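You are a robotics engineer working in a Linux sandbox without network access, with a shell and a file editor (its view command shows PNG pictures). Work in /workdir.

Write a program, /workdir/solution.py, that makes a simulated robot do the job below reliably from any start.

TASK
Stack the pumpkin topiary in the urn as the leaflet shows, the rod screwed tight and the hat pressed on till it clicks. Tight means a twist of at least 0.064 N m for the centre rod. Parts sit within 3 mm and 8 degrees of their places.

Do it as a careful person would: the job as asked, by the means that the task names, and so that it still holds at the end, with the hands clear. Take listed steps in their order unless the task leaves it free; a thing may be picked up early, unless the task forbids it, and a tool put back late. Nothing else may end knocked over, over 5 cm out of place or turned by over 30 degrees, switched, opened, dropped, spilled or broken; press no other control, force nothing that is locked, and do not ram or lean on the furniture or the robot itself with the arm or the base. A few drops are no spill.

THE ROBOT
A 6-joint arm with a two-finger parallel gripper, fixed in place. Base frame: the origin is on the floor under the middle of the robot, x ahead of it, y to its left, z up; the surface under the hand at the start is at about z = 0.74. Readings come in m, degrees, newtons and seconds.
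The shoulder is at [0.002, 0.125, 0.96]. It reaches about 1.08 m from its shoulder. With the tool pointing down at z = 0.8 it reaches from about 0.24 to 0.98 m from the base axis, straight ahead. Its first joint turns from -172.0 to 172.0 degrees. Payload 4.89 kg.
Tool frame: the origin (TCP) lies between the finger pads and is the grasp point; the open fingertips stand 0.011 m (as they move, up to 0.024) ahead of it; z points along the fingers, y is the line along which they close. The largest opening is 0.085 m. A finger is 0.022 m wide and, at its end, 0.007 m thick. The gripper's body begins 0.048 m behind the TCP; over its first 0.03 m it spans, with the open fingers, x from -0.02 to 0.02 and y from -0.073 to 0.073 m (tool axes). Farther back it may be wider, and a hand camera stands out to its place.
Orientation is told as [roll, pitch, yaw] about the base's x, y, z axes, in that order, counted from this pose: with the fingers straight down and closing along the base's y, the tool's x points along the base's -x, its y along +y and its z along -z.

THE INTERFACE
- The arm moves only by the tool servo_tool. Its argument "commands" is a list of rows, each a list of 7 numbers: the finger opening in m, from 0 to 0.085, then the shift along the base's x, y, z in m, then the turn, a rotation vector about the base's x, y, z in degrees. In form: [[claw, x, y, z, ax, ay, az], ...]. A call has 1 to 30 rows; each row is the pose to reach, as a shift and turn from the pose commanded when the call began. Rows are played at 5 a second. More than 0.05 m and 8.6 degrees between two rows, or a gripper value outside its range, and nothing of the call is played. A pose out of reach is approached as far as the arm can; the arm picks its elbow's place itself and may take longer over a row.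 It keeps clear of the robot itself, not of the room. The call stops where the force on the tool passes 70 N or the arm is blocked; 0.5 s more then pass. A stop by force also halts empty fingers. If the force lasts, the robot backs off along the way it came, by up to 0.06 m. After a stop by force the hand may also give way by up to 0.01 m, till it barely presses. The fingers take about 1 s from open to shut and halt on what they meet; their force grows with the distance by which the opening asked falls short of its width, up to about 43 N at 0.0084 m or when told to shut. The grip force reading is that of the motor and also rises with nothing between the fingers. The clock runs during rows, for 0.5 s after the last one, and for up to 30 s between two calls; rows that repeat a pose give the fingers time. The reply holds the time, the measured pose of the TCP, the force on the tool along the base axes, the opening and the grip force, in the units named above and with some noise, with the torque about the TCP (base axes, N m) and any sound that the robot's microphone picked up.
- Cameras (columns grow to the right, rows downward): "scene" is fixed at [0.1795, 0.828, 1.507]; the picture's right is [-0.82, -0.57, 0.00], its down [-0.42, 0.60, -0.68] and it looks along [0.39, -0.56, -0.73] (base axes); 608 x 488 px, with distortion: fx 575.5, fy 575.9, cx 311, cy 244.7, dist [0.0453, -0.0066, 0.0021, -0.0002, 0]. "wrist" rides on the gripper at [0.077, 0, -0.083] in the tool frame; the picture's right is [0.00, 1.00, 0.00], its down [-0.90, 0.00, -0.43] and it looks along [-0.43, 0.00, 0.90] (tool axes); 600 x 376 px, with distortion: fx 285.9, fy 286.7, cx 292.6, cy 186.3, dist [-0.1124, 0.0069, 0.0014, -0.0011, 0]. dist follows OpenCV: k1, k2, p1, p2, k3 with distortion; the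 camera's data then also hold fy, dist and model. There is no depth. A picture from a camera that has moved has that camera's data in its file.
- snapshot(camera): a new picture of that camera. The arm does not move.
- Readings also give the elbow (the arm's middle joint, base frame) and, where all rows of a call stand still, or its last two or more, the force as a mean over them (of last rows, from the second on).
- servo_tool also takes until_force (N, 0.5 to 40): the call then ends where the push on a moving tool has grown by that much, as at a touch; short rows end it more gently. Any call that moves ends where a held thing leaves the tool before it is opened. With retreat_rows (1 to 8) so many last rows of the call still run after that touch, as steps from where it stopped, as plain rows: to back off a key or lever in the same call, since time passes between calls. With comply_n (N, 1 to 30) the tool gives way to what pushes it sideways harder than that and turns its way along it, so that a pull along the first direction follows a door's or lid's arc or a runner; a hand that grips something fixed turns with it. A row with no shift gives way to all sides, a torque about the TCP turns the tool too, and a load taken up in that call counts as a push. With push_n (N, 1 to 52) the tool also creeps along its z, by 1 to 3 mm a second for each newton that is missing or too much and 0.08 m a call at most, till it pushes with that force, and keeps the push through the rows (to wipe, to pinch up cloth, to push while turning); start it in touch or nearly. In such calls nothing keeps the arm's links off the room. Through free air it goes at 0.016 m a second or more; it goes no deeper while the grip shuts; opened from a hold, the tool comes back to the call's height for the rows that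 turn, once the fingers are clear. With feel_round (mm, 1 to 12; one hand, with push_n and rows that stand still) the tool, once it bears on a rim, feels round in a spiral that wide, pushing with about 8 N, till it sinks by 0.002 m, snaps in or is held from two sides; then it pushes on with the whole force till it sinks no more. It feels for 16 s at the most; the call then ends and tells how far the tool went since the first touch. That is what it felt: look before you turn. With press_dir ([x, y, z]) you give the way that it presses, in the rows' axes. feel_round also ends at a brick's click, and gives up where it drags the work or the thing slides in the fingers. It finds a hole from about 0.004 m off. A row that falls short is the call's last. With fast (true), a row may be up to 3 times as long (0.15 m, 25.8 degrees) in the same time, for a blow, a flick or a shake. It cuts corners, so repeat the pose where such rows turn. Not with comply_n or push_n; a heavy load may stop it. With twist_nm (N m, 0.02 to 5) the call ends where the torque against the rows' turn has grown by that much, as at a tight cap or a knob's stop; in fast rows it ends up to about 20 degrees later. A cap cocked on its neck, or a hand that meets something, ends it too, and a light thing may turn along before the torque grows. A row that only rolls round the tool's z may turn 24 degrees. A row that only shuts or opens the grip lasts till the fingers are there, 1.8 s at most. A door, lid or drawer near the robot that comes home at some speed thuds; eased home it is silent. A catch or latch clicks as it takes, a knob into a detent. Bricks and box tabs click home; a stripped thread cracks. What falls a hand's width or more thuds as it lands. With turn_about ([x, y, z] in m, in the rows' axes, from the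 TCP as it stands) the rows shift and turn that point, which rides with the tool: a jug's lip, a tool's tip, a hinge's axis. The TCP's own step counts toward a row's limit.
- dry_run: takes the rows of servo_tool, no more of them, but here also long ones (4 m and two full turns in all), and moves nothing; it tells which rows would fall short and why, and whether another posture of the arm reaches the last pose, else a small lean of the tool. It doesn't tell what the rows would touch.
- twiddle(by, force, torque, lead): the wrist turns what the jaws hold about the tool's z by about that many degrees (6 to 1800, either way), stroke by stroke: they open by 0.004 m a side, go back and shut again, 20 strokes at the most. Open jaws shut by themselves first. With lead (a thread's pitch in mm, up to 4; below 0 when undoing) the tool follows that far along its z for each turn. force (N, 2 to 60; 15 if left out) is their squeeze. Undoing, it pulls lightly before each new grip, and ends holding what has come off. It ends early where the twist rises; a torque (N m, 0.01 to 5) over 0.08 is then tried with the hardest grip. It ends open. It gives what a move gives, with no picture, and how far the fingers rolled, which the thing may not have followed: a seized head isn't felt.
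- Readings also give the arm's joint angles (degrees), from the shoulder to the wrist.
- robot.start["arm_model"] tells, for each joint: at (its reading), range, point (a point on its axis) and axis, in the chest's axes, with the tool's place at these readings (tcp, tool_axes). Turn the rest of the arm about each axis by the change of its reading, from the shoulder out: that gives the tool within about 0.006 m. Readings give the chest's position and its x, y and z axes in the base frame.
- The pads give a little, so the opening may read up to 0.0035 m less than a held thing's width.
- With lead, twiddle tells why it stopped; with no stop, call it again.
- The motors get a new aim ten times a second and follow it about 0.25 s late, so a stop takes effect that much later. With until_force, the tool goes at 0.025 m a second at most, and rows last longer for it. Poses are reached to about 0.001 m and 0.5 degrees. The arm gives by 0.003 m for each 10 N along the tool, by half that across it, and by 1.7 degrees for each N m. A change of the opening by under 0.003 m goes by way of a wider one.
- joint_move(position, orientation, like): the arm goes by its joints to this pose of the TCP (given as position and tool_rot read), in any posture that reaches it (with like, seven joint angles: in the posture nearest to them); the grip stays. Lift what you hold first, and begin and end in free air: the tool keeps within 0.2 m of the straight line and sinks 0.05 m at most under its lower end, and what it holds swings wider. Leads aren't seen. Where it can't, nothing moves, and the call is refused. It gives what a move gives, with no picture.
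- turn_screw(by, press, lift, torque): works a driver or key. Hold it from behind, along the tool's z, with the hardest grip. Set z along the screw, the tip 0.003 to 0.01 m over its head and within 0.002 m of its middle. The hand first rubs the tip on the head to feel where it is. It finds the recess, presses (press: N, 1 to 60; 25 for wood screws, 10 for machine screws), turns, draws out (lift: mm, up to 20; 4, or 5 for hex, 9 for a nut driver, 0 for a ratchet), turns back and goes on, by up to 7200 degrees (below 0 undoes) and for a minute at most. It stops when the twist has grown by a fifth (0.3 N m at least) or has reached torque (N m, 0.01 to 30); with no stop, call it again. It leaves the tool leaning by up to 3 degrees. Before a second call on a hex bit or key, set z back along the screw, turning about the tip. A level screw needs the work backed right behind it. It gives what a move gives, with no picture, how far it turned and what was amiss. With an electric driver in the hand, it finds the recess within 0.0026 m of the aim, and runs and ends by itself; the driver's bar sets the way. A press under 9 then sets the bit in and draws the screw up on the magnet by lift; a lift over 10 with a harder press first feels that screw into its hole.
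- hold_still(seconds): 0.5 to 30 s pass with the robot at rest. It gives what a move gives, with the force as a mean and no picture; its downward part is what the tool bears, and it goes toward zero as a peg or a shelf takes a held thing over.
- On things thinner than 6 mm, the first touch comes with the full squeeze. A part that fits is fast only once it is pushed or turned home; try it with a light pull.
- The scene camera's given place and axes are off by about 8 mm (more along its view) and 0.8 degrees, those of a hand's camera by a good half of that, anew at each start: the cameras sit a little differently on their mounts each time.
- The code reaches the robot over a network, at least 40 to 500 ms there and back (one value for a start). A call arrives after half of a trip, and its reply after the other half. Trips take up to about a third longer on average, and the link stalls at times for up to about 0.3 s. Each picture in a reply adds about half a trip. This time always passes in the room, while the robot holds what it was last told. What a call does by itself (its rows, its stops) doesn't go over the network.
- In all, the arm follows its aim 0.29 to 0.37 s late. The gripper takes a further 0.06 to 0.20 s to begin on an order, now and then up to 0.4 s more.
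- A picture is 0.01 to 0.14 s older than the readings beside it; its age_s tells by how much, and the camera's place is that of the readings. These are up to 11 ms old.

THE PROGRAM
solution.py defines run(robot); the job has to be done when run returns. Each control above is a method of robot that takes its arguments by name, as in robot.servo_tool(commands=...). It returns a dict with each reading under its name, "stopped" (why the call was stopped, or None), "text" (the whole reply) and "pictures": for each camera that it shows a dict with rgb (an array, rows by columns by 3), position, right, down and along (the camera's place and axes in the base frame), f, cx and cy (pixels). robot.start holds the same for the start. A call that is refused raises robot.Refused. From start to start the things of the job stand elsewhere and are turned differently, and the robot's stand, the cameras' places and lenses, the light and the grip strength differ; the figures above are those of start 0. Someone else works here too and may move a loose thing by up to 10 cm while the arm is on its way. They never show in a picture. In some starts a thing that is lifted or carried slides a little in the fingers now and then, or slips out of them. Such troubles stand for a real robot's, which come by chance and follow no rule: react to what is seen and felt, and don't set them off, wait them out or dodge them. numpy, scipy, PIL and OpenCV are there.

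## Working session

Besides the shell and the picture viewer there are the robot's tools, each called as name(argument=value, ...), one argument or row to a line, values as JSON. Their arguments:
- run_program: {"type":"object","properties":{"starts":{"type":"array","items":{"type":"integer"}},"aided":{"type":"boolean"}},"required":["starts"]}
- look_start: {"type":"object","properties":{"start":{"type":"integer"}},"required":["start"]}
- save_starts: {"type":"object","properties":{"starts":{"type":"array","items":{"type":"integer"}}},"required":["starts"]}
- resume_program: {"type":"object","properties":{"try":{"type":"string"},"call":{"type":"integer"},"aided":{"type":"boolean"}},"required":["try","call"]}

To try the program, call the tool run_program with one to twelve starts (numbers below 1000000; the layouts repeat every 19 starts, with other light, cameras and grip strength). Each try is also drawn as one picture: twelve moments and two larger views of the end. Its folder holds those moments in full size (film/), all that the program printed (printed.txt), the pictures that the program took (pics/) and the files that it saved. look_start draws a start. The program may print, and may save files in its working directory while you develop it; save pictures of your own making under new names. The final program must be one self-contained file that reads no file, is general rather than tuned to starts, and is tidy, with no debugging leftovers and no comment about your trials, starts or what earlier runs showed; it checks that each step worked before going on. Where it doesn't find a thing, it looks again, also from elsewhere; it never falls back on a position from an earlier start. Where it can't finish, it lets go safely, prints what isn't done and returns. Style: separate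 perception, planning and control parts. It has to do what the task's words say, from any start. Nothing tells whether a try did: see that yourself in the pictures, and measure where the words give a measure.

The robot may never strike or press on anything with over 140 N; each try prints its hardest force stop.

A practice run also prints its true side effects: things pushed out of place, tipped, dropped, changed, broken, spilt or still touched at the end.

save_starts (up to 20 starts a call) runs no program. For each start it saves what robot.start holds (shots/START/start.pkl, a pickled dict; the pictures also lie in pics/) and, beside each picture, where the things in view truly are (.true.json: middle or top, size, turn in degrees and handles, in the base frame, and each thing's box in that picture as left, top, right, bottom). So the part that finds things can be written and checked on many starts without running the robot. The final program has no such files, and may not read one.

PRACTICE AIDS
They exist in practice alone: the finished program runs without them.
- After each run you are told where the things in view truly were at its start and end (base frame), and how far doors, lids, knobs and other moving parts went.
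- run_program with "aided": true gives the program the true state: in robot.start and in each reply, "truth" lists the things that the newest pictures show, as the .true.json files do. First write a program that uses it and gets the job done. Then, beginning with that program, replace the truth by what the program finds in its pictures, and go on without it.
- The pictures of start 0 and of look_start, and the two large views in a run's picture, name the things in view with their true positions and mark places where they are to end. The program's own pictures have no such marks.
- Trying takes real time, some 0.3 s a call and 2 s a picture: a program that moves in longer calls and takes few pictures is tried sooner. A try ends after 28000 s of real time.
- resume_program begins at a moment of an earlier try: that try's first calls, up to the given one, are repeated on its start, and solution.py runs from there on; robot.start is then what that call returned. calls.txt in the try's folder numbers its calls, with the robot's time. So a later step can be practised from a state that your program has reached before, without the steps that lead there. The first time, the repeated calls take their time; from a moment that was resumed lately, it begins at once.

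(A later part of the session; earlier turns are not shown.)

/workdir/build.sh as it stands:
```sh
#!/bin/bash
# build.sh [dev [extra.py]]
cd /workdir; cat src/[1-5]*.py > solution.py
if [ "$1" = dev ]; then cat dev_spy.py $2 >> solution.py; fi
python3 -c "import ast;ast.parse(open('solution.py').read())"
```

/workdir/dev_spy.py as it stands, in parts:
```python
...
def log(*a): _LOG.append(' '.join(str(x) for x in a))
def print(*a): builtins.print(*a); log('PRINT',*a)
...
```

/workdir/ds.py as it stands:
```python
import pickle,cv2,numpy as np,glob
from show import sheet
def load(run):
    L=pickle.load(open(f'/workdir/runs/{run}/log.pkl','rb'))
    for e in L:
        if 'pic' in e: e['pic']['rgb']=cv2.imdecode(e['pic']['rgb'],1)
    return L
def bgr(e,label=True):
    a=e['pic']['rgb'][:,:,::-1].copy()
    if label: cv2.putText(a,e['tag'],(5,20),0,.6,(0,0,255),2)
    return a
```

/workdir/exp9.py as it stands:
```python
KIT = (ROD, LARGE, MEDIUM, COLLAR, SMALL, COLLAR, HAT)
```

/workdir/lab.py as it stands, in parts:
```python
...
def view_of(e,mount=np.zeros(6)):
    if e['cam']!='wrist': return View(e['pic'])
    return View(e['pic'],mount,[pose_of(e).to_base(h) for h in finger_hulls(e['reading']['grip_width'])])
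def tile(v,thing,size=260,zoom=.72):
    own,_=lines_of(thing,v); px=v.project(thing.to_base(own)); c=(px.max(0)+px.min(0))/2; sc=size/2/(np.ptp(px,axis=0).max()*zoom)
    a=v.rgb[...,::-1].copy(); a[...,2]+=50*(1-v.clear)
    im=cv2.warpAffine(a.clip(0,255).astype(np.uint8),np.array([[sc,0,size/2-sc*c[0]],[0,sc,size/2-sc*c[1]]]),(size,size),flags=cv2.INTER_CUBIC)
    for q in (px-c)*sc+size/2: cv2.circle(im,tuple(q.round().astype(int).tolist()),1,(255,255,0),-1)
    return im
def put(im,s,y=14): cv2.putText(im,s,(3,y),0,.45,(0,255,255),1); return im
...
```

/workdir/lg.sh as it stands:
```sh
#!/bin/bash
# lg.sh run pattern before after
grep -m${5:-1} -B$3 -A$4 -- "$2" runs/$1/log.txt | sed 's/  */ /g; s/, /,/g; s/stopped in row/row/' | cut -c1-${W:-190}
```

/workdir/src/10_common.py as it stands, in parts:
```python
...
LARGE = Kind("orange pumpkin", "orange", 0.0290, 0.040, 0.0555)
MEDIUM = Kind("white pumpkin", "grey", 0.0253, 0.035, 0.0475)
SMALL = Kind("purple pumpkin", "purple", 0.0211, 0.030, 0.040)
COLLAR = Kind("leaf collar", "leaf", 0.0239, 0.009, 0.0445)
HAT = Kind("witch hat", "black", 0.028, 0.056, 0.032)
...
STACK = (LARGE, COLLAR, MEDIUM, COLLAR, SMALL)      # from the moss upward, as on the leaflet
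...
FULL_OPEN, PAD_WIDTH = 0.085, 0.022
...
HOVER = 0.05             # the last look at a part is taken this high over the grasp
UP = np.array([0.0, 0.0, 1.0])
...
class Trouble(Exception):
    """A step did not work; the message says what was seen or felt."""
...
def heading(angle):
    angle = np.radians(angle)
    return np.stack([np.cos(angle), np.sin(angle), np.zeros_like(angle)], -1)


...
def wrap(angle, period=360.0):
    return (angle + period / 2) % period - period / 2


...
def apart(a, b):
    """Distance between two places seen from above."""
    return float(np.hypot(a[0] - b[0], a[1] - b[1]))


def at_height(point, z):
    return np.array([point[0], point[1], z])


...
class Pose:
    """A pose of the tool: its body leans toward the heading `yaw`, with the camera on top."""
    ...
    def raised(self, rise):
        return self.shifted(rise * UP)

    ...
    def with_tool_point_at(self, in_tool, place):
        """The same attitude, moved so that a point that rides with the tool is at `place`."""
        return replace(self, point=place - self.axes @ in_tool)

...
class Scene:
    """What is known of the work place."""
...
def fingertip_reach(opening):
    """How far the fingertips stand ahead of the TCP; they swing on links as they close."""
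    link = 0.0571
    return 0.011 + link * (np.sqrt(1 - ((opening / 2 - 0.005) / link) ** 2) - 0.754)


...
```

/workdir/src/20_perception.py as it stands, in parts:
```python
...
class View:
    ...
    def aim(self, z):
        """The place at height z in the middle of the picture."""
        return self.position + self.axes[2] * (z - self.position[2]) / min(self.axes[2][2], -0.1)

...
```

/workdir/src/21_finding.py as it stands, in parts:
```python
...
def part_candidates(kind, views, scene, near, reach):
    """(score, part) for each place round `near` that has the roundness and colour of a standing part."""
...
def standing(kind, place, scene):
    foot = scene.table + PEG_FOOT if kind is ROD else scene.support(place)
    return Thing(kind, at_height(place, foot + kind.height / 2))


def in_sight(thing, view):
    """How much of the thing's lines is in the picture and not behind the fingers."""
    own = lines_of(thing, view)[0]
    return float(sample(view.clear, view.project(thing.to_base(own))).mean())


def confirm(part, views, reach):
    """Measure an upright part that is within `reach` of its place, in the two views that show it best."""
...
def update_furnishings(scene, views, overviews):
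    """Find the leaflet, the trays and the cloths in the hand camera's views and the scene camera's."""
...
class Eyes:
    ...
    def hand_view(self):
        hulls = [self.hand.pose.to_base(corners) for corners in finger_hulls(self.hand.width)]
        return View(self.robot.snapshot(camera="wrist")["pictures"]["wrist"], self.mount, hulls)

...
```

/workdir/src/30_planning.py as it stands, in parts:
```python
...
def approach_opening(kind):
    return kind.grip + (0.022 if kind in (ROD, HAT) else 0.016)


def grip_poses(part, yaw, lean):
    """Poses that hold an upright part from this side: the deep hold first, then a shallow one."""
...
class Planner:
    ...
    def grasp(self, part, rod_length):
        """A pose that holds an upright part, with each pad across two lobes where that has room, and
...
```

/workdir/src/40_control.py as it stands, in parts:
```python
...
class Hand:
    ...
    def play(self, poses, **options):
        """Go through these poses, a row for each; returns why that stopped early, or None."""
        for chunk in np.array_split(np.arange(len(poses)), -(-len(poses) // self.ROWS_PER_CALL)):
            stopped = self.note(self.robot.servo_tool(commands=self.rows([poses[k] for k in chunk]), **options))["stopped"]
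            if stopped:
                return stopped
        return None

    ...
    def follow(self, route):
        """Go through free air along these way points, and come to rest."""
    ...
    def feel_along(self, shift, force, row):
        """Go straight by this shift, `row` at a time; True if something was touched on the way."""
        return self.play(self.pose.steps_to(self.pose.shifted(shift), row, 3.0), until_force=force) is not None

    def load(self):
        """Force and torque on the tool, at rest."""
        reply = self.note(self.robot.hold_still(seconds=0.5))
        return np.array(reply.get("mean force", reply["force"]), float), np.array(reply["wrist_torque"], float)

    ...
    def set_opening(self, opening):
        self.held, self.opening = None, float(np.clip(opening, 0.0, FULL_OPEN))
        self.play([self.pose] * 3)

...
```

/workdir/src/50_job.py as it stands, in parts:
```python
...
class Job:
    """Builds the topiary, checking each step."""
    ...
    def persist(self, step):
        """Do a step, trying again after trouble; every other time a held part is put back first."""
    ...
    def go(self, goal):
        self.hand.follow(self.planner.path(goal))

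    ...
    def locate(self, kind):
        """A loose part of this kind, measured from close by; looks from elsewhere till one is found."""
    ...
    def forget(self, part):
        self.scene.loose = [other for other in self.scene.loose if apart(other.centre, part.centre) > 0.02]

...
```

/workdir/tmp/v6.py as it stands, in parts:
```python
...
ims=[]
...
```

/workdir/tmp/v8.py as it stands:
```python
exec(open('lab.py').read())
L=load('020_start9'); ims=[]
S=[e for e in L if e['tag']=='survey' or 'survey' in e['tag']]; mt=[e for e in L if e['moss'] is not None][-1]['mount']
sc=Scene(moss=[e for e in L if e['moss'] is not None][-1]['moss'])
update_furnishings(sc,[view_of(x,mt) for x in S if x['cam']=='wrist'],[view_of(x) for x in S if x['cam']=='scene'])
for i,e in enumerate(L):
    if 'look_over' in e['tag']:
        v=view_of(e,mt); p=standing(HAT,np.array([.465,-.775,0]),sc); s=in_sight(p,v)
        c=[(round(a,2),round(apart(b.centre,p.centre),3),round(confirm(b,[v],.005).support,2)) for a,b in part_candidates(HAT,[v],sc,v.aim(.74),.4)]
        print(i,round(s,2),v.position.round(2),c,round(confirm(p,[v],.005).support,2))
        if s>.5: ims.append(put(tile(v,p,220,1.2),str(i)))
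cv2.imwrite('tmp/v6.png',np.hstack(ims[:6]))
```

```bash
cd /workdir; W=200 ./lg.sh 021_start9 "fingers shut" 7 2; W=200 ./lg.sh 021_start5 "slipped" 7 2; echo; grep -h -A4 "^M confirm leaf" runs/01[89]*/log.txt runs/021*/log.txt | python3 -c "
import sys,re
B=sys.stdin.read().split('M confirm leaf')[1:]
for b in B:
    t=re.search(r'take.set_opening \S+ \[(.*?)\] \[(.*?)\] F \[(.*?)\].* g (\S+) (\S+)',b)
    if t:
        z=float(t[1].split(',')[2]); c=float(re.search(r'collar \[(.*?)\]',b)[1].split()[2]); e=float(re.search(r'err \[(.*?)\]',b)[1].split()[2])
        print('(%.1f %s %s %s)'%((z-c)*1e3+e,t[2].split(',')[1].strip()[:2],t[4][3:],t[5][:2]),end=' ')
"
```

```text
M update_parts [('leaf c',[0.381,-0.467])] known 4
 . 170 fetch.pick 408.0 [0.376,-0.4673,0.8155] [0.3,27.1,-177.3] F [-0.1,-0.9,0.4] T [0.0,-0.04,0.02] g 0.0602 0.0 dry2 
 # 171 PIC 31 wrist fetch.pick
M confirm leaf collar [ 0.381 -0.4664 0.7442] tilt 0.0 sup 0.90 vis 1.00 moved [-0.1 0.2 0. ] err [ 0. -0.4 0.2] truetilt 0 yawerr -0.1
 . 172 pick.feel_along 411.0 [0.3756,-0.4669,0.7749] [0.2,27.1,-177.3] F [0.5,0.3,-0.4] T [0.0,-0.03,-0.01] g 0.0602 0.0 
 . 173 pick.feel_along 412.5 [0.376,-0.466,0.7663] [0.2,27.1,-177.3] F [-0.9,0.5,0.0] T [-0.01,0.02,0.04] g 0.0602 0.1 
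 . 174 take.set_opening 415.2 [0.3759,-0.4661,0.7663] [0.2,27.1,-177.3] F [-0.13,0.07,0.1] T [-0.01,0.0,0.02] g 0.0 16.5 
PRINT Trying again: the fingers shut to 0 mm,which does not suit the leaf collar.
 . 175 get_clear.set_opening 417.2 [0.3759,-0.4662,0.7665] [0.3,27.1,-177.3] F [-0.18,-0.38,0.61] T [0.02,-0.01,-0.02] g 0.0118 0.0 
 . 176 get_clear.feel_along 422.3 [0.3754,-0.4666,0.8695] [0.3,27.1,-177.3] F [-0.8,0.2,0.4] T [0.02,0.0,0.0] g 0.012 0.0 
 # 270 PIC 50 wrist fetch.pick
M confirm leaf collar [ 0.5507 -0.7635 0.7445] tilt 0.0 sup 0.94 vis 1.00 moved [-0.2 0. 0. ] err [0.7 0.5 0.5] truetilt 0 yawerr 0.6
 . 271 pick.feel_along 547.2 [0.5541,-0.759,0.7758] [0.0,27.4,46.5] F [0.6,0.6,-0.1] T [0.03,-0.02,-0.03] g 0.0604 0.0 
 . 272 pick.feel_along 549.0 [0.5539,-0.7602,0.7668] [0.0,27.4,46.5] F [-0.3,0.2,0.9] T [0.02,-0.01,-0.03] g 0.0604 0.1 
 . 273 take.set_opening 550.8 [0.5539,-0.7602,0.767] [0.0,27.4,46.5] F [-0.21,-0.16,0.22] T [-0.01,-0.02,-0.01] g 0.0466 37.4 
 . 274 fetch.pick 552.4 [0.5544,-0.7613,0.8263] [0.0,27.4,46.5] F [-1.4,-0.3,0.6] T [0.0,0.01,-0.04] g 0.0466 37.7 foot 0.7993 
 . 278 carry_to_urn 555.7 [0.4608,-0.5653,0.9282] [-0.6,27.3,43.5] F [0.1,0.2,1.8] T [0.04,-0.08,0.03] g 0.0 29.9 foot 0.9012 dry3 row 9: the held thing left the tool 
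PRINT Trying again: the leaf collar slipped out of the fingers.
 . 279 get_clear.set_opening 557.6 [0.4613,-0.5672,0.9268] [-0.4,27.3,43.5] F [0.07,-0.1,0.02] T [0.02,0.04,0.01] g 0.0122 0.0 
 . 282 locate.look_over 562.8 [0.1184,-0.5868,1.073] [-0.1,15.0,-78.8] F [0.4,-0.2,0.1] T [0.03,0.0,0.0] g 0.085 0.1 dry2 

(21.3 26 465 35) (21.0 27 467 35) (22.4 27 465 34) (21.7 27 468 34) (22.0 27 467 25) (22.0 26 468 24) (21.6 26 468 25) (22.7 27 47 25) (21.0 27 467 40) (22.0 27 467 39) (22.3 27 469 38) (22.5 26 468 39) (22.9 26 47 23) (22.5 27 467 23) (22.4 27 469 40) (22.7 26 469 41) (21.5 26 469 41) (23.4 26 467 40) (22.3 26 467 36) (23.1 27 471 37) (22.9 27 465 36) (22.5 26 467 37) (23.3 27 469 37) (22.7 26 468 36) (22.1 27 469 36) (21.8 27 468 29) (21.9 26 47 29) (21.9 27 469 35) (21.1 27 466 35) (22.8 26 466 42) (21.8 26 47 42) (21.5 27 469 31) (21.7 26 468 31) (22.0 26 471 36) (22.9 27 467 36) (22.6 27 468 43) (21.9 27 469 42) (21.9 26 469 36) (22.0 26 468 37) (22.5 27 466 38) (21.9 27 468 38) (22.8 26 469 39) (22.7 27 469 38) (20.4 27 465 27) (22.5 26 466 27) (22.6 27 47 39) (21.6 26 467 38) (23.0 26 467 27) (21.9 26 47 28) (22.2 26 468 36) (23.0 27 466 37) (22.4 26 467 37) (22.3 27  16) (22.4 27 469 20) (22.9 27 465 20) 
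```

```bash
cd /workdir && cat > exp10.py <<'EOF'


def _true(kind, near):
    t = min((t for t in SPY.truth if t['name'].startswith('leaf c')), key=lambda t: apart(t['centre'], near))
    return t
def _exp(self):
    hand, scene = self.hand, self.scene
    self.persist(self.survey)
    part = min((p for p in scene.loose if p.kind is COLLAR), key=lambda p: p.centre[2])
    scene.loose = [p for p in scene.loose if p.kind is not COLLAR or p is part]
    part = self.locate(COLLAR)
    g = self.planner.grasp(part, -1.0)
    self.forget(part)
    yaw0 = g.yaw
    log('EXP part', part.centre, part.yaw, 'yaw', yaw0, 'table', scene.table)
    # table touch beside
    spot = part.centre + 0.06 * heading(yaw0)
    for lean in (0, 27):
        hand.opening = 0.047
        self.go(Pose(at_height(spot, 0.80), yaw0, lean))
        hand.feel_along(-0.028 * UP, 4, 0.005); hand.feel_along(-0.015 * UP, 2, 0.001)
        log('EXP table touch lean', lean, hand.pose.point[2] - 0.74, hand.width, hand.load()[0])
        hand.follow([hand.pose.raised(0.04)])
    tip = fingertip_reach(0.047)
    for dyaw, lean, below, off in [(0,0,.0035,0),(0,0,.001,0),(0,0,-.001,0),(0,0,-.0025,0),(22.5,0,.0035,0),(22.5,0,0,0),(11,0,.0035,0),
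                              (0,27,.004,.0047),(0,27,.004,.002),(0,27,.004,.008),(0,27,.002,.0047),(0,27,.001,.0047),(22.5,27,.004,.002),(22.5,27,.002,.002)]:
        hand.set_opening(0.062)
        self.go(Pose(at_height(part.centre, 0.82), yaw0, 27))
        v = self.eyes.hand_view(); part = confirm(standing(COLLAR, np.array(_true(COLLAR, part.centre)['centre']), scene), [v], 0.003).thing
        yaw = yaw0 + wrap(part.yaw - yaw0, 45) + dyaw
        s, c = np.sin(np.radians(lean)), np.cos(np.radians(lean))
        pt = np.array([-0.011 * (lean > 0), 0, tip]) + below * np.array([s, 0, -c]) + off * np.array([c, 0, s])
        pose = Pose(part.centre, yaw, lean).with_tool_point_at(pt, at_height(part.centre, 0.7445))
        hand.follow([pose.raised(0.03)]); hand.follow([pose.raised(0.008)]); hand.follow([pose])
        hand.set_opening(0.0)
        w, f, err = hand.width, hand.load()[0], (hand.pose.point - pose.point) * 1e3
        hand.follow([hand.pose.raised(0.02)]); hand.robot.hold_still(seconds=2); hand.load()
        self.eyes.hand_view(); t = _true(COLLAR, part.centre)
        log('EXP', (dyaw, lean, below, off), 'w %.4f -> %.4f' % (w, hand.width), 'Fz', f[2], 'dz %.1f' % err[2], 'tilt', t['tilt'], 'turned %.0f' % wrap(t['yaw'] - part.yaw, 45), t['centre'][2], t['size'], t['foot_top_z'])
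        hand.follow([hand.pose.raised(-0.019)])
    hand.set_opening(0.062); hand.follow([hand.pose.raised(0.05)])
    raise Trouble('end')
Job.build = _exp
Job.not_done = lambda self: []
EOF
./build.sh dev exp10.py
```

```text
(no output)
```

run_program(
  starts=[0],
  aided=true,
)

```text
start 0: the program ran to its end; ended at 141 s after 93 calls; force stops 0; side effects: none; picture: runs/022_start0/film.png
truly, at the start (base frame, m): granite urn middle [0.598, 0.268, 0.781], turned 44.0 degrees; large bored pumpkin middle [0.387, 0.292, 0.76], turned 104.0 degrees; leaf collar middle [0.535, 0.598, 0.744], turned -42.0 degrees; medium bored pumpkin middle [0.559, 0.11, 0.761], turned -59.0 degrees; leaf collar middle [0.616, 0.473, 0.748], turned 74.0 degrees; small bored pumpkin middle [0.661, 0.119, 0.759], turned 178.0 degrees; centre rod middle [0.635, 0.415, 0.814], turned -90.0 degrees; witch hat middle [0.401, 0.508, 0.768], turned 54.0 degrees; trimming tray middle [0.58, 0.45, 0.752], turned -90.0 degrees
truly, at the end (base frame, m): granite urn middle [0.598, 0.268, 0.781], turned 44.0 degrees; large bored pumpkin middle [0.387, 0.292, 0.76], turned 104.0 degrees; leaf collar middle [0.536, 0.599, 0.744], turned -43.0 degrees; medium bored pumpkin middle [0.559, 0.11, 0.761], turned -59.0 degrees; leaf collar middle [0.616, 0.472, 0.748], turned 74.0 degrees; small bored pumpkin middle [0.661, 0.119, 0.759], turned 178.0 degrees; centre rod middle [0.635, 0.414, 0.814], turned -90.0 degrees; witch hat middle [0.401, 0.508, 0.768], turned 54.0 degrees; trimming tray middle [0.58, 0.449, 0.752], turned -90.0 degrees; orange t-shirt middle [0.728, 0.675, 0.776], its own corners (two of the hem, then the upper outer ends) [[0.728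, 0.595, 0.742], [0.717, 0.668, 0.742], [0.82, 0.722, 0.741], [0.645, 0.62, 0.741]], the middle of its top edge [0.741, 0.757, 0.745], 20% lying open
Stopped: a move was stopped: stopped in row 2: the held thing left the tool; the commanded pose is now the measured one. Not done: standing back.
```

```bash
cd /workdir && grep -E "^EXP|Error|Trace" runs/022_start0/log.txt | cut -c1-200
```

```text
EXP part [0.53564654 0.5991425  0.74440172] 2.6606623546312718 yaw -87.33933764536873 table 0.7399017248382758
EXP table touch lean 0 0.033399999999999985 0.0475 [-0.23  0.38  0.24]
EXP table touch lean 27 0.029200000000000004 0.0475 [-0.06  0.21 -0.02]
EXP (0, 0, 0.0035, 0) w 0.0468 -> 0.0468 Fz 0.1 dz 0.6 tilt 0 turned 0 0.764 [0.047, 0.047, 0.009] [0.76, 0.769]
EXP (0, 0, 0.001, 0) w 0.0468 -> 0.0468 Fz -0.05 dz 0.7 tilt 0 turned -1 0.764 [0.047, 0.047, 0.009] [0.76, 0.769]
```

```bash
cd /workdir && python3 - <<'EOF'
s=open('exp10.py').read()
s=s.replace("spot = part.centre + 0.06 * heading(yaw0)","spot = part.centre + 0.07 * heading(yaw0 + 180)")
s=s.replace("[(0,0,.0035,0),(0,0,.001,0),(0,0,-.001,0),(0,0,-.0025,0),(22.5,0,.0035,0),(22.5,0,0,0),(11,0,.0035,0),","[(22.5,0,.0035,0),(22.5,0,0.001,0),(11,0,.0035,0),(0,0,0,0),(22.5,0,-0.001,0),")
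s=s.replace("(0,27,.001,.0047),","(0,27,.001,.0047),(0,27,.004,0),(0,27,.004,-.002),(0,27,.002,.001),")
s=s.replace("        hand.follow([hand.pose.raised(0.02)]); hand.robot","        hand.play([hand.pose.raised(0.01),hand.pose.raised(0.02)]); hand.robot")
s=s.replace("        hand.follow([hand.pose.raised(-0.019)])","        if hand.width > .04: hand.feel_along(-0.019 * UP, 3, .005)")
s=s.replace("'dz %.1f' % err[2],","'dz %.1f dx %.1f' % (err[2], err @ heading(yaw)),").replace(", t['size'], t['foot_top_z'])",")")
open('exp10.py','w').write(s)
EOF
./build.sh dev exp10.py
```

```text
(no output)
```

run_program(
  starts=[0],
  aided=true,
)

```text
start 0: the program ran to its end; ended at 403 s after 267 calls; force stops 0; side effects: none; picture: runs/023_start0/film.png
truly, at the start (base frame, m): granite urn middle [0.598, 0.268, 0.781], turned 44.0 degrees; large bored pumpkin middle [0.387, 0.292, 0.76], turned 104.0 degrees; leaf collar middle [0.535, 0.598, 0.744], turned -42.0 degrees; medium bored pumpkin middle [0.559, 0.11, 0.761], turned -59.0 degrees; leaf collar middle [0.616, 0.473, 0.748], turned 74.0 degrees; small bored pumpkin middle [0.661, 0.119, 0.759], turned 178.0 degrees; centre rod middle [0.635, 0.415, 0.814], turned -90.0 degrees; witch hat middle [0.401, 0.508, 0.768], turned 54.0 degrees; trimming tray middle [0.58, 0.45, 0.752], turned -90.0 degrees
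truly, at the end (base frame, m): granite urn middle [0.598, 0.268, 0.781], turned 44.0 degrees; large bored pumpkin middle [0.387, 0.292, 0.76], turned 104.0 degrees; leaf collar middle [0.538, 0.599, 0.744], turned -44.0 degrees; medium bored pumpkin middle [0.559, 0.11, 0.761], turned -59.0 degrees; leaf collar middle [0.616, 0.473, 0.748], turned 74.0 degrees; centre rod middle [0.635, 0.415, 0.814], turned -90.0 degrees; witch hat middle [0.401, 0.508, 0.768], turned 54.0 degrees; trimming tray middle [0.58, 0.45, 0.752], turned -90.0 degrees; orange t-shirt middle [0.728, 0.675, 0.776], its own corners (two of the hem, then the upper outer ends) [[0.728, 0.595, 0.742], [0.717, 0.668, 0.742], [0.82, 0.722, 0.741], [0.645, 0.62, 0.741]], the middle of its top edge [0.741, 0.757, 0.745], 20% lying open
Stopped: end. Not done: standing back.
```

```bash
cd /workdir && grep -E "^EXP|Error|Trace" runs/023_start0/log.txt | cut -c1-200
```

```text
EXP part [0.53565    0.59915697 0.7443966 ] 2.5241964998015836 yaw -87.47580350019842 table 0.7398965986264798
EXP table touch lean 0 0.021399999999999975 0.0471 [ 0.28 -0.4   0.  ]
EXP table touch lean 27 0.023900000000000032 0.0471 [-0.07 -0.07  0.  ]
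EXP (22.5, 0, 0.0035, 0) w 0.0437 -> 0.0437 Fz 0.01 dz 0.3 dx -0.3 tilt 0 turned -0 0.764
EXP (22.5, 0, 0.001, 0) w 0.0436 -> 0.0436 Fz 0.11 dz -0.2 dx 0.2 tilt 0 turned 1 0.765
EXP (11, 0, 0.0035, 0) w 0.0461 -> 0.0461 Fz 0.1 dz 0.3 dx 0.4 tilt 0 turned -0 0.765
EXP (0, 0, 0, 0) w 0.0468 -> 0.0468 Fz -0.05 dz 0.1 dx -0.3 tilt 0 turned -0 0.764
EXP (22.5, 0, -0.001, 0) w 0.0430 -> 0.0430 Fz 0.21 dz 0.5 dx -0.3 tilt 0 turned 0 0.764
EXP (0, 27, 0.004, 0.0047) w 0.0468 -> 0.0468 Fz 0.4 dz 0.4 dx -0.4 tilt 0 turned -1 0.764
EXP (0, 27, 0.004, 0.002) w 0.0469 -> 0.0469 Fz -0.21 dz 0.0 dx -0.8 tilt 0 turned -0 0.764
EXP (0, 27, 0.004, 0.008) w 0.0468 -> 0.0468 Fz -0.02 dz 0.3 dx 0.8 tilt 0 turned -0 0.764
EXP (0, 27, 0.002, 0.0047) w 0.0470 -> 0.0470 Fz 0.35 dz 0.0 dx 0.7 tilt 0 turned -0 0.764
EXP (0, 27, 0.001, 0.0047) w 0.0465 -> 0.0465 Fz -0.04 dz -0.1 dx -0.1 tilt 0 turned -0 0.764
EXP (0, 27, 0.004, 0) w 0.0466 -> 0.0466 Fz -0.14 dz 0.1 dx 0.9 tilt 0 turned -0 0.765
EXP (0, 27, 0.004, -0.002) w 0.0470 -> 0.0470 Fz 0.13 dz 0.6 dx -0.2 tilt 0 turned 0 0.764
EXP (0, 27, 0.002, 0.001) w 0.0466 -> 0.0466 Fz 0.12 dz 0.6 dx -0.1 tilt 0 turned 0 0.764
EXP (22.5, 27, 0.004, 0.002) w 0.0430 -> 0.0430 Fz -0.28 dz 0.2 dx -0.3 tilt 0 turned -1 0.764
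EXP (22.5, 27, 0.002, 0.002) w 0.0435 -> 0.0435 Fz 0.41 dz 0.6 dx 0.5 tilt 0 turned 0 0.764
```

```bash
cd /workdir; cat > exp11.py <<'EOF'


def _exp(self):
    hand, scene = self.hand, self.scene
    self.persist(self.survey)
    for kind in (LARGE, MEDIUM, SMALL, HAT):
        hand.opening = FULL_OPEN
        part = self.locate(kind)
        g = self.planner.grasp(part, -1.0)
        self.forget(part)
        hand.opening = approach_opening(kind)
        self.go(g.raised(HOVER))
        for dyaw in (0, 7, 15, 22.5, 30):
            v = self.eyes.hand_view(); part = confirm(part, [v], 0.003).thing
            yaw = g.yaw + (wrap(part.yaw - g.yaw, 45) if kind in STACK else 0) + dyaw
            pose = grip_poses(part, yaw, g.lean)[0]
            hand.follow([pose.raised(0.03)]); hand.follow([pose])
            hand.set_opening(0.0)
            w = hand.width
            hand.set_opening(approach_opening(kind)); hand.follow([pose.raised(HOVER)])
            after = confirm(part, [self.eyes.hand_view()], 0.003).thing
            log('EXP', kind.name, g.lean, dyaw, 'w %.4f' % w, 'turned %.0f' % wrap(after.yaw - part.yaw, 45))
        scene.loose.append(part)
    raise Trouble('end')
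Job.build = _exp
Job.not_done = lambda self: []
EOF
./build.sh dev exp11.py
```

```text
(no output)
```

run_program(
  starts=[0],
  aided=true,
)

```text
start 0: the program ran to its end; ended at 415 s after 345 calls; force stops 0; side effects: none; picture: runs/024_start0/film.png
truly, at the start (base frame, m): granite urn middle [0.598, 0.268, 0.781], turned 44.0 degrees; large bored pumpkin middle [0.387, 0.292, 0.76], turned 104.0 degrees; leaf collar middle [0.535, 0.598, 0.744], turned -42.0 degrees; medium bored pumpkin middle [0.559, 0.11, 0.761], turned -59.0 degrees; leaf collar middle [0.616, 0.473, 0.748], turned 74.0 degrees; small bored pumpkin middle [0.661, 0.119, 0.759], turned 178.0 degrees; centre rod middle [0.635, 0.415, 0.814], turned -90.0 degrees; witch hat middle [0.401, 0.508, 0.768], turned 54.0 degrees; trimming tray middle [0.58, 0.45, 0.752], turned -90.0 degrees
truly, at the end (base frame, m): granite urn middle [0.598, 0.268, 0.781], turned 44.0 degrees; large bored pumpkin middle [0.385, 0.293, 0.76], turned 104.0 degrees; leaf collar middle [0.535, 0.598, 0.744], turned -42.0 degrees; medium bored pumpkin middle [0.557, 0.11, 0.761], turned -58.0 degrees; leaf collar middle [0.616, 0.473, 0.748], turned 74.0 degrees; small bored pumpkin middle [0.662, 0.119, 0.759], turned 178.0 degrees; centre rod middle [0.635, 0.415, 0.814], turned -90.0 degrees; witch hat middle [0.401, 0.508, 0.768], turned 54.0 degrees; trimming tray middle [0.58, 0.45, 0.752], turned -90.0 degrees
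Stopped: the witch hat is not to be seen. Not done: standing back.
```

```bash
cd /workdir && grep -E "^EXP|Error|Trace" runs/024_start0/log.txt | cut -c1-200; sed -i "s/S=\[e for e in L if e\['tag'\]=='survey' or 'survey' in e\['tag'\]\]/S=L[2:13]/" tmp/v8.py; python3 - <<'EOF'
import pickle
L=pickle.load(open('/workdir/runs/020_start9/log.pkl','rb')); print([(i,e['tag'],e['cam'][0]) for i,e in enumerate(L)][:32])
EOF
```

```text
EXP orange pumpkin 27.0 0 w 0.0564 turned 7
EXP orange pumpkin 27.0 7 w 0.0558 turned -1
EXP orange pumpkin 27.0 15 w 0.0565 turned 1
EXP orange pumpkin 27.0 22.5 w 0.0569 turned -2
EXP orange pumpkin 27.0 30 w 0.0560 turned -0
EXP white pumpkin 27.0 0 w 0.0488 turned 0
EXP white pumpkin 27.0 7 w 0.0483 turned 0
EXP white pumpkin 27.0 15 w 0.0486 turned 0
EXP white pumpkin 27.0 22.5 w 0.0488 turned -0
EXP white pumpkin 27.0 30 w 0.0487 turned 0
EXP purple pumpkin 27.0 0 w 0.0406 turned -1
EXP purple pumpkin 27.0 7 w 0.0406 turned 0
EXP purple pumpkin 27.0 15 w 0.0407 turned -0
EXP purple pumpkin 27.0 22.5 w 0.0415 turned 0
EXP purple pumpkin 27.0 30 w 0.0406 turned 1
[(0, 'end', 's'), (1, 'end', 'w'), (2, 'end', 's'), (3, 'end', 'w'), (4, 'end', 'w'), (5, 'end', 'w'), (6, 'end', 's'), (7, 'end', 'w'), (8, 'end', 'w'), (9, 'end', 'w'), (10, 'end', 'w'), (11, 'end', 'w'), (12, 'end', 'w'), (13, 'end', 'w'), (14, 'end', 's'), (15, 'end', 's'), (16, 'end', 'w'), (17, 'end', 'w'), (18, 'end', 'w'), (19, 'end', 'w'), (20, 'end', 'w'), (21, 'end', 'w'), (22, 'end', 'w'), (23, 'end', 'w'), (24, 'end', 'w'), (25, 'end', 'w'), (26, 'end', 'w'), (27, 'end', 'w'), (28, 'end', 'w'), (29, 'end', 'w'), (30, 'end', 'w'), (31, 'end', 'w')]
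```

```bash
cd /workdir; grep -E "update_parts" runs/024_start0/log.txt | cut -c1-220 | tail -16; cat > tmp/v8.py <<'EOF'
exec(open('lab.py').read())
for run,xy in (('024_start0',(.401,.508)),('020_start9',(.465,-.775))):
    L=load(run); ims=[]
    S=L[2:12]; mt=[e for e in L if e['moss'] is not None][-1]['mount']
    sc=Scene(moss=[e for e in L if e['moss'] is not None][-1]['moss'])
    update_furnishings(sc,[view_of(x,mt) for x in S if x['cam']=='wrist'],[view_of(x) for x in S if x['cam']=='scene'])
    for i in (range(len(L)-12,len(L)) if '024' in run else range(19,30)):
        e=L[i]
        if e['cam']!='wrist': continue
        v=view_of(e,mt); p=standing(HAT,np.array([*xy,0]),sc); s=in_sight(p,v)
        if s<.5: continue
        c=[(k.name[:5],round(a,2),round(confirm(b,[v],.005).support,2)) for k in set(KIT) for a,b in part_candidates(k,[v],sc,v.aim(.74),.4) if apart(b.centre,p.centre)<.03]
        print(run,i,round(s,2),v.position.round(2),c,round(confirm(p,[v],.005).support,2))
        ims.append(put(tile(v,p,200,1.0),str(i)))
    cv2.imwrite(f'tmp/v8_{run[:3]}.png',np.hstack((ims+[ims[0]*0]*7)[:7]))
cv2.imwrite('tmp/v8.png',np.vstack([cv2.imread('tmp/v8_024.png'),cv2.imread('tmp/v8_020.png')]))
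EOF
python3 tmp/v8.py
```

```text
M update_parts [('centre', [0.398, 0.509])] known 7
M update_parts [('leaf c', [0.537, 0.599]), ('orange', [0.385, 0.293]), ('witch ', [0.401, 0.508]), ('leaf c', [0.617, 0.473])] known 7
M update_parts [('centre', [0.398, 0.509])] known 7
M update_parts [('leaf c', [0.536, 0.599]), ('orange', [0.386, 0.294]), ('witch ', [0.401, 0.508]), ('leaf c', [0.617, 0.474])] known 7
M update_parts [('centre', [0.398, 0.509])] known 7
M update_parts [('leaf c', [0.537, 0.599]), ('witch ', [0.401, 0.508]), ('orange', [0.385, 0.293]), ('leaf c', [0.617, 0.473]), ('purple', [0.66, 0.123])] known 7
M update_parts [('centre', [0.398, 0.509])] known 7
M update_parts [('leaf c', [0.536, 0.599]), ('orange', [0.385, 0.293]), ('witch ', [0.401, 0.508]), ('leaf c', [0.617, 0.473]), ('purple', [0.66, 0.124])] known 7
M update_parts [('centre', [0.398, 0.508])] known 7
M update_parts [('leaf c', [0.536, 0.599]), ('orange', [0.385, 0.293]), ('witch ', [0.401, 0.508]), ('purple', [0.662, 0.119]), ('leaf c', [0.617, 0.473])] known 7
M update_parts [('centre', [0.398, 0.508])] known 7
M update_parts [('leaf c', [0.536, 0.599]), ('orange', [0.385, 0.293]), ('witch ', [0.401, 0.508]), ('leaf c', [0.617, 0.474]), ('purple', [0.659, 0.123])] known 7
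M update_parts [('centre', [0.398, 0.509])] known 7
M update_parts [('leaf c', [0.536, 0.6]), ('orange', [0.385, 0.293]), ('witch ', [0.401, 0.508]), ('leaf c', [0.617, 0.474]), ('purple', [0.66, 0.124])] known 7
M update_parts [('centre', [0.397, 0.509])] known 7
M update_parts [('leaf c', [0.536, 0.599]), ('orange', [0.386, 0.293]), ('witch ', [0.401, 0.508]), ('leaf c', [0.617, 0.474]), ('purple', [0.66, 0.124])] known 7
024_start0 73 1.0 [0.4  0.51 0.96] [('white', 0.5, 0.26), ('centr', 0.66, 0.99)] 0.78
024_start0 74 1.0 [0.33 0.46 1.17] [('witch', 0.74, 0.89), ('centr', 0.59, 0.38)] 0.89
024_start0 75 1.0 [0.4  0.51 0.96] [('white', 0.48, 0.3), ('centr', 0.63, 1.0)] 0.78
024_start0 76 1.0 [0.33 0.46 1.17] [('witch', 0.72, 0.85), ('centr', 0.63, 0.31)] 0.85
024_start0 77 1.0 [0.4  0.51 0.96] [('white', 0.5, 0.29), ('centr', 0.63, 0.99)] 0.78
024_start0 78 1.0 [0.33 0.46 1.17] [('witch', 0.75, 0.86), ('centr', 0.57, 0.36)] 0.86
024_start0 79 1.0 [0.4  0.51 0.96] [('white', 0.48, 0.27), ('centr', 0.67, 1.0)] 0.78
024_start0 80 1.0 [0.33 0.46 1.17] [('witch', 0.73, 0.88), ('centr', 0.6, 0.43)] 0.88
024_start0 81 1.0 [0.4  0.51 0.96] [('white', 0.48, 0.29), ('centr', 0.66, 1.0)] 0.77
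024_start0 82 1.0 [0.33 0.46 1.17] [('witch', 0.72, 0.83), ('centr', 0.59, 0.38)] 0.82
024_start0 83 1.0 [0.4  0.51 0.96] [('white', 0.51, 0.33), ('centr', 0.65, 0.99)] 0.78
024_start0 84 1.0 [0.33 0.46 1.17] [('witch', 0.78, 0.83), ('centr', 0.55, 0.37)] 0.85
020_start9 20 1.0 [ 0.35 -0.51  1.17] [('witch', 0.86, 0.92)] 0.92
020_start9 21 1.0 [ 0.46 -0.78  0.97] [('witch', 0.56, 0.79), ('white', 0.37, 0.35), ('centr', 0.65, 0.99)] 0.8
020_start9 22 1.0 [ 0.46 -0.62  1.17] [('witch', 0.94, 0.85)] 0.87
020_start9 23 1.0 [ 0.46 -0.78  0.97] [('witch', 0.53, 0.77), ('white', 0.37, 0.3), ('centr', 0.72, 0.86)] 0.75
020_start9 24 1.0 [ 0.46 -0.62  1.17] [('witch', 0.94, 0.85)] 0.85
020_start9 25 1.0 [ 0.46 -0.78  0.97] [('witch', 0.54, 0.77), ('white', 0.36, 0.32), ('centr', 0.65, 0.93)] 0.78
020_start9 26 1.0 [ 0.46 -0.62  1.17] [('witch', 0.93, 0.87)] 0.86
020_start9 27 1.0 [ 0.47 -0.78  0.97] [('witch', 0.52, 0.78), ('white', 0.38, 0.3), ('centr', 0.72, 0.96)] 0.76
020_start9 28 1.0 [ 0.46 -0.62  1.17] [('witch', 0.95, 0.86)] 0.83
020_start9 29 1.0 [ 0.46 -0.78  0.97] [('witch', 0.54, 0.78), ('white', 0.37, 0.29), ('centr', 0.65, 0.98)] 0.78
```

View /workdir/tmp/v8.png

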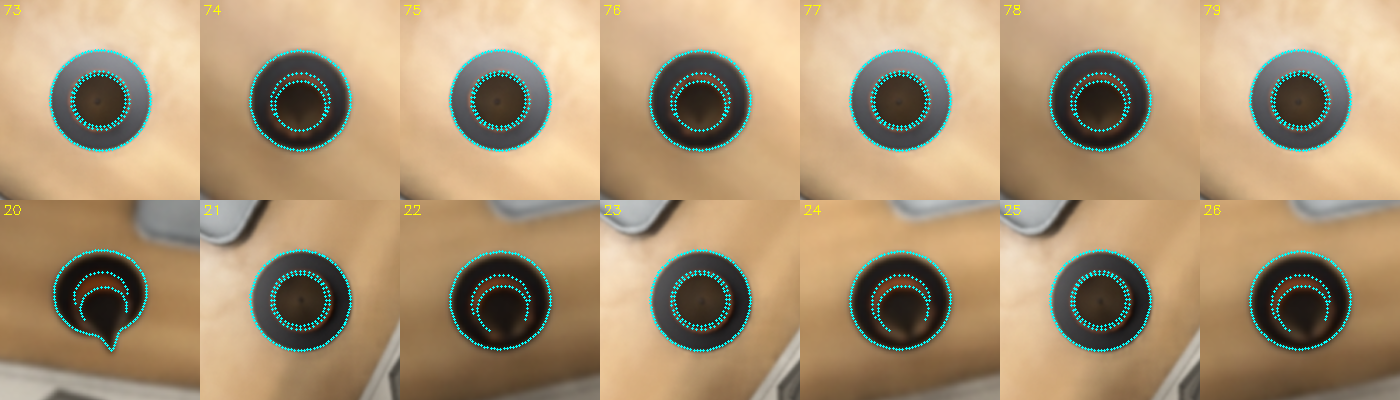

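```bash
cd /workdir; ls; wc -l src/*.py; cat build.sh
```

```text
aided_v1.py
build.sh
dev_aided.py
dev_spy.py
ds.py
exp1.py
exp10.py
exp11.py
exp2.py
exp3.py
exp4.py
exp5.py
exp6.py
exp7.py
exp8.py
exp9.py
lab.py
lg.sh
lib0.py
pics
runs
shots
show.py
solution.py
src
start0
t.py
tmp
  287 src/10_common.py
  281 src/20_perception.py
  296 src/21_finding.py
  369 src/30_planning.py
  136 src/40_control.py
  380 src/50_job.py
 1749 total
#!/bin/bash
# build.sh [dev [extra.py]]
cd /workdir; cat src/[1-5]*.py > solution.py
if [ "$1" = dev ]; then cat dev_spy.py $2 >> solution.py; fi
python3 -c "import ast;ast.parse(open('solution.py').read())"
```

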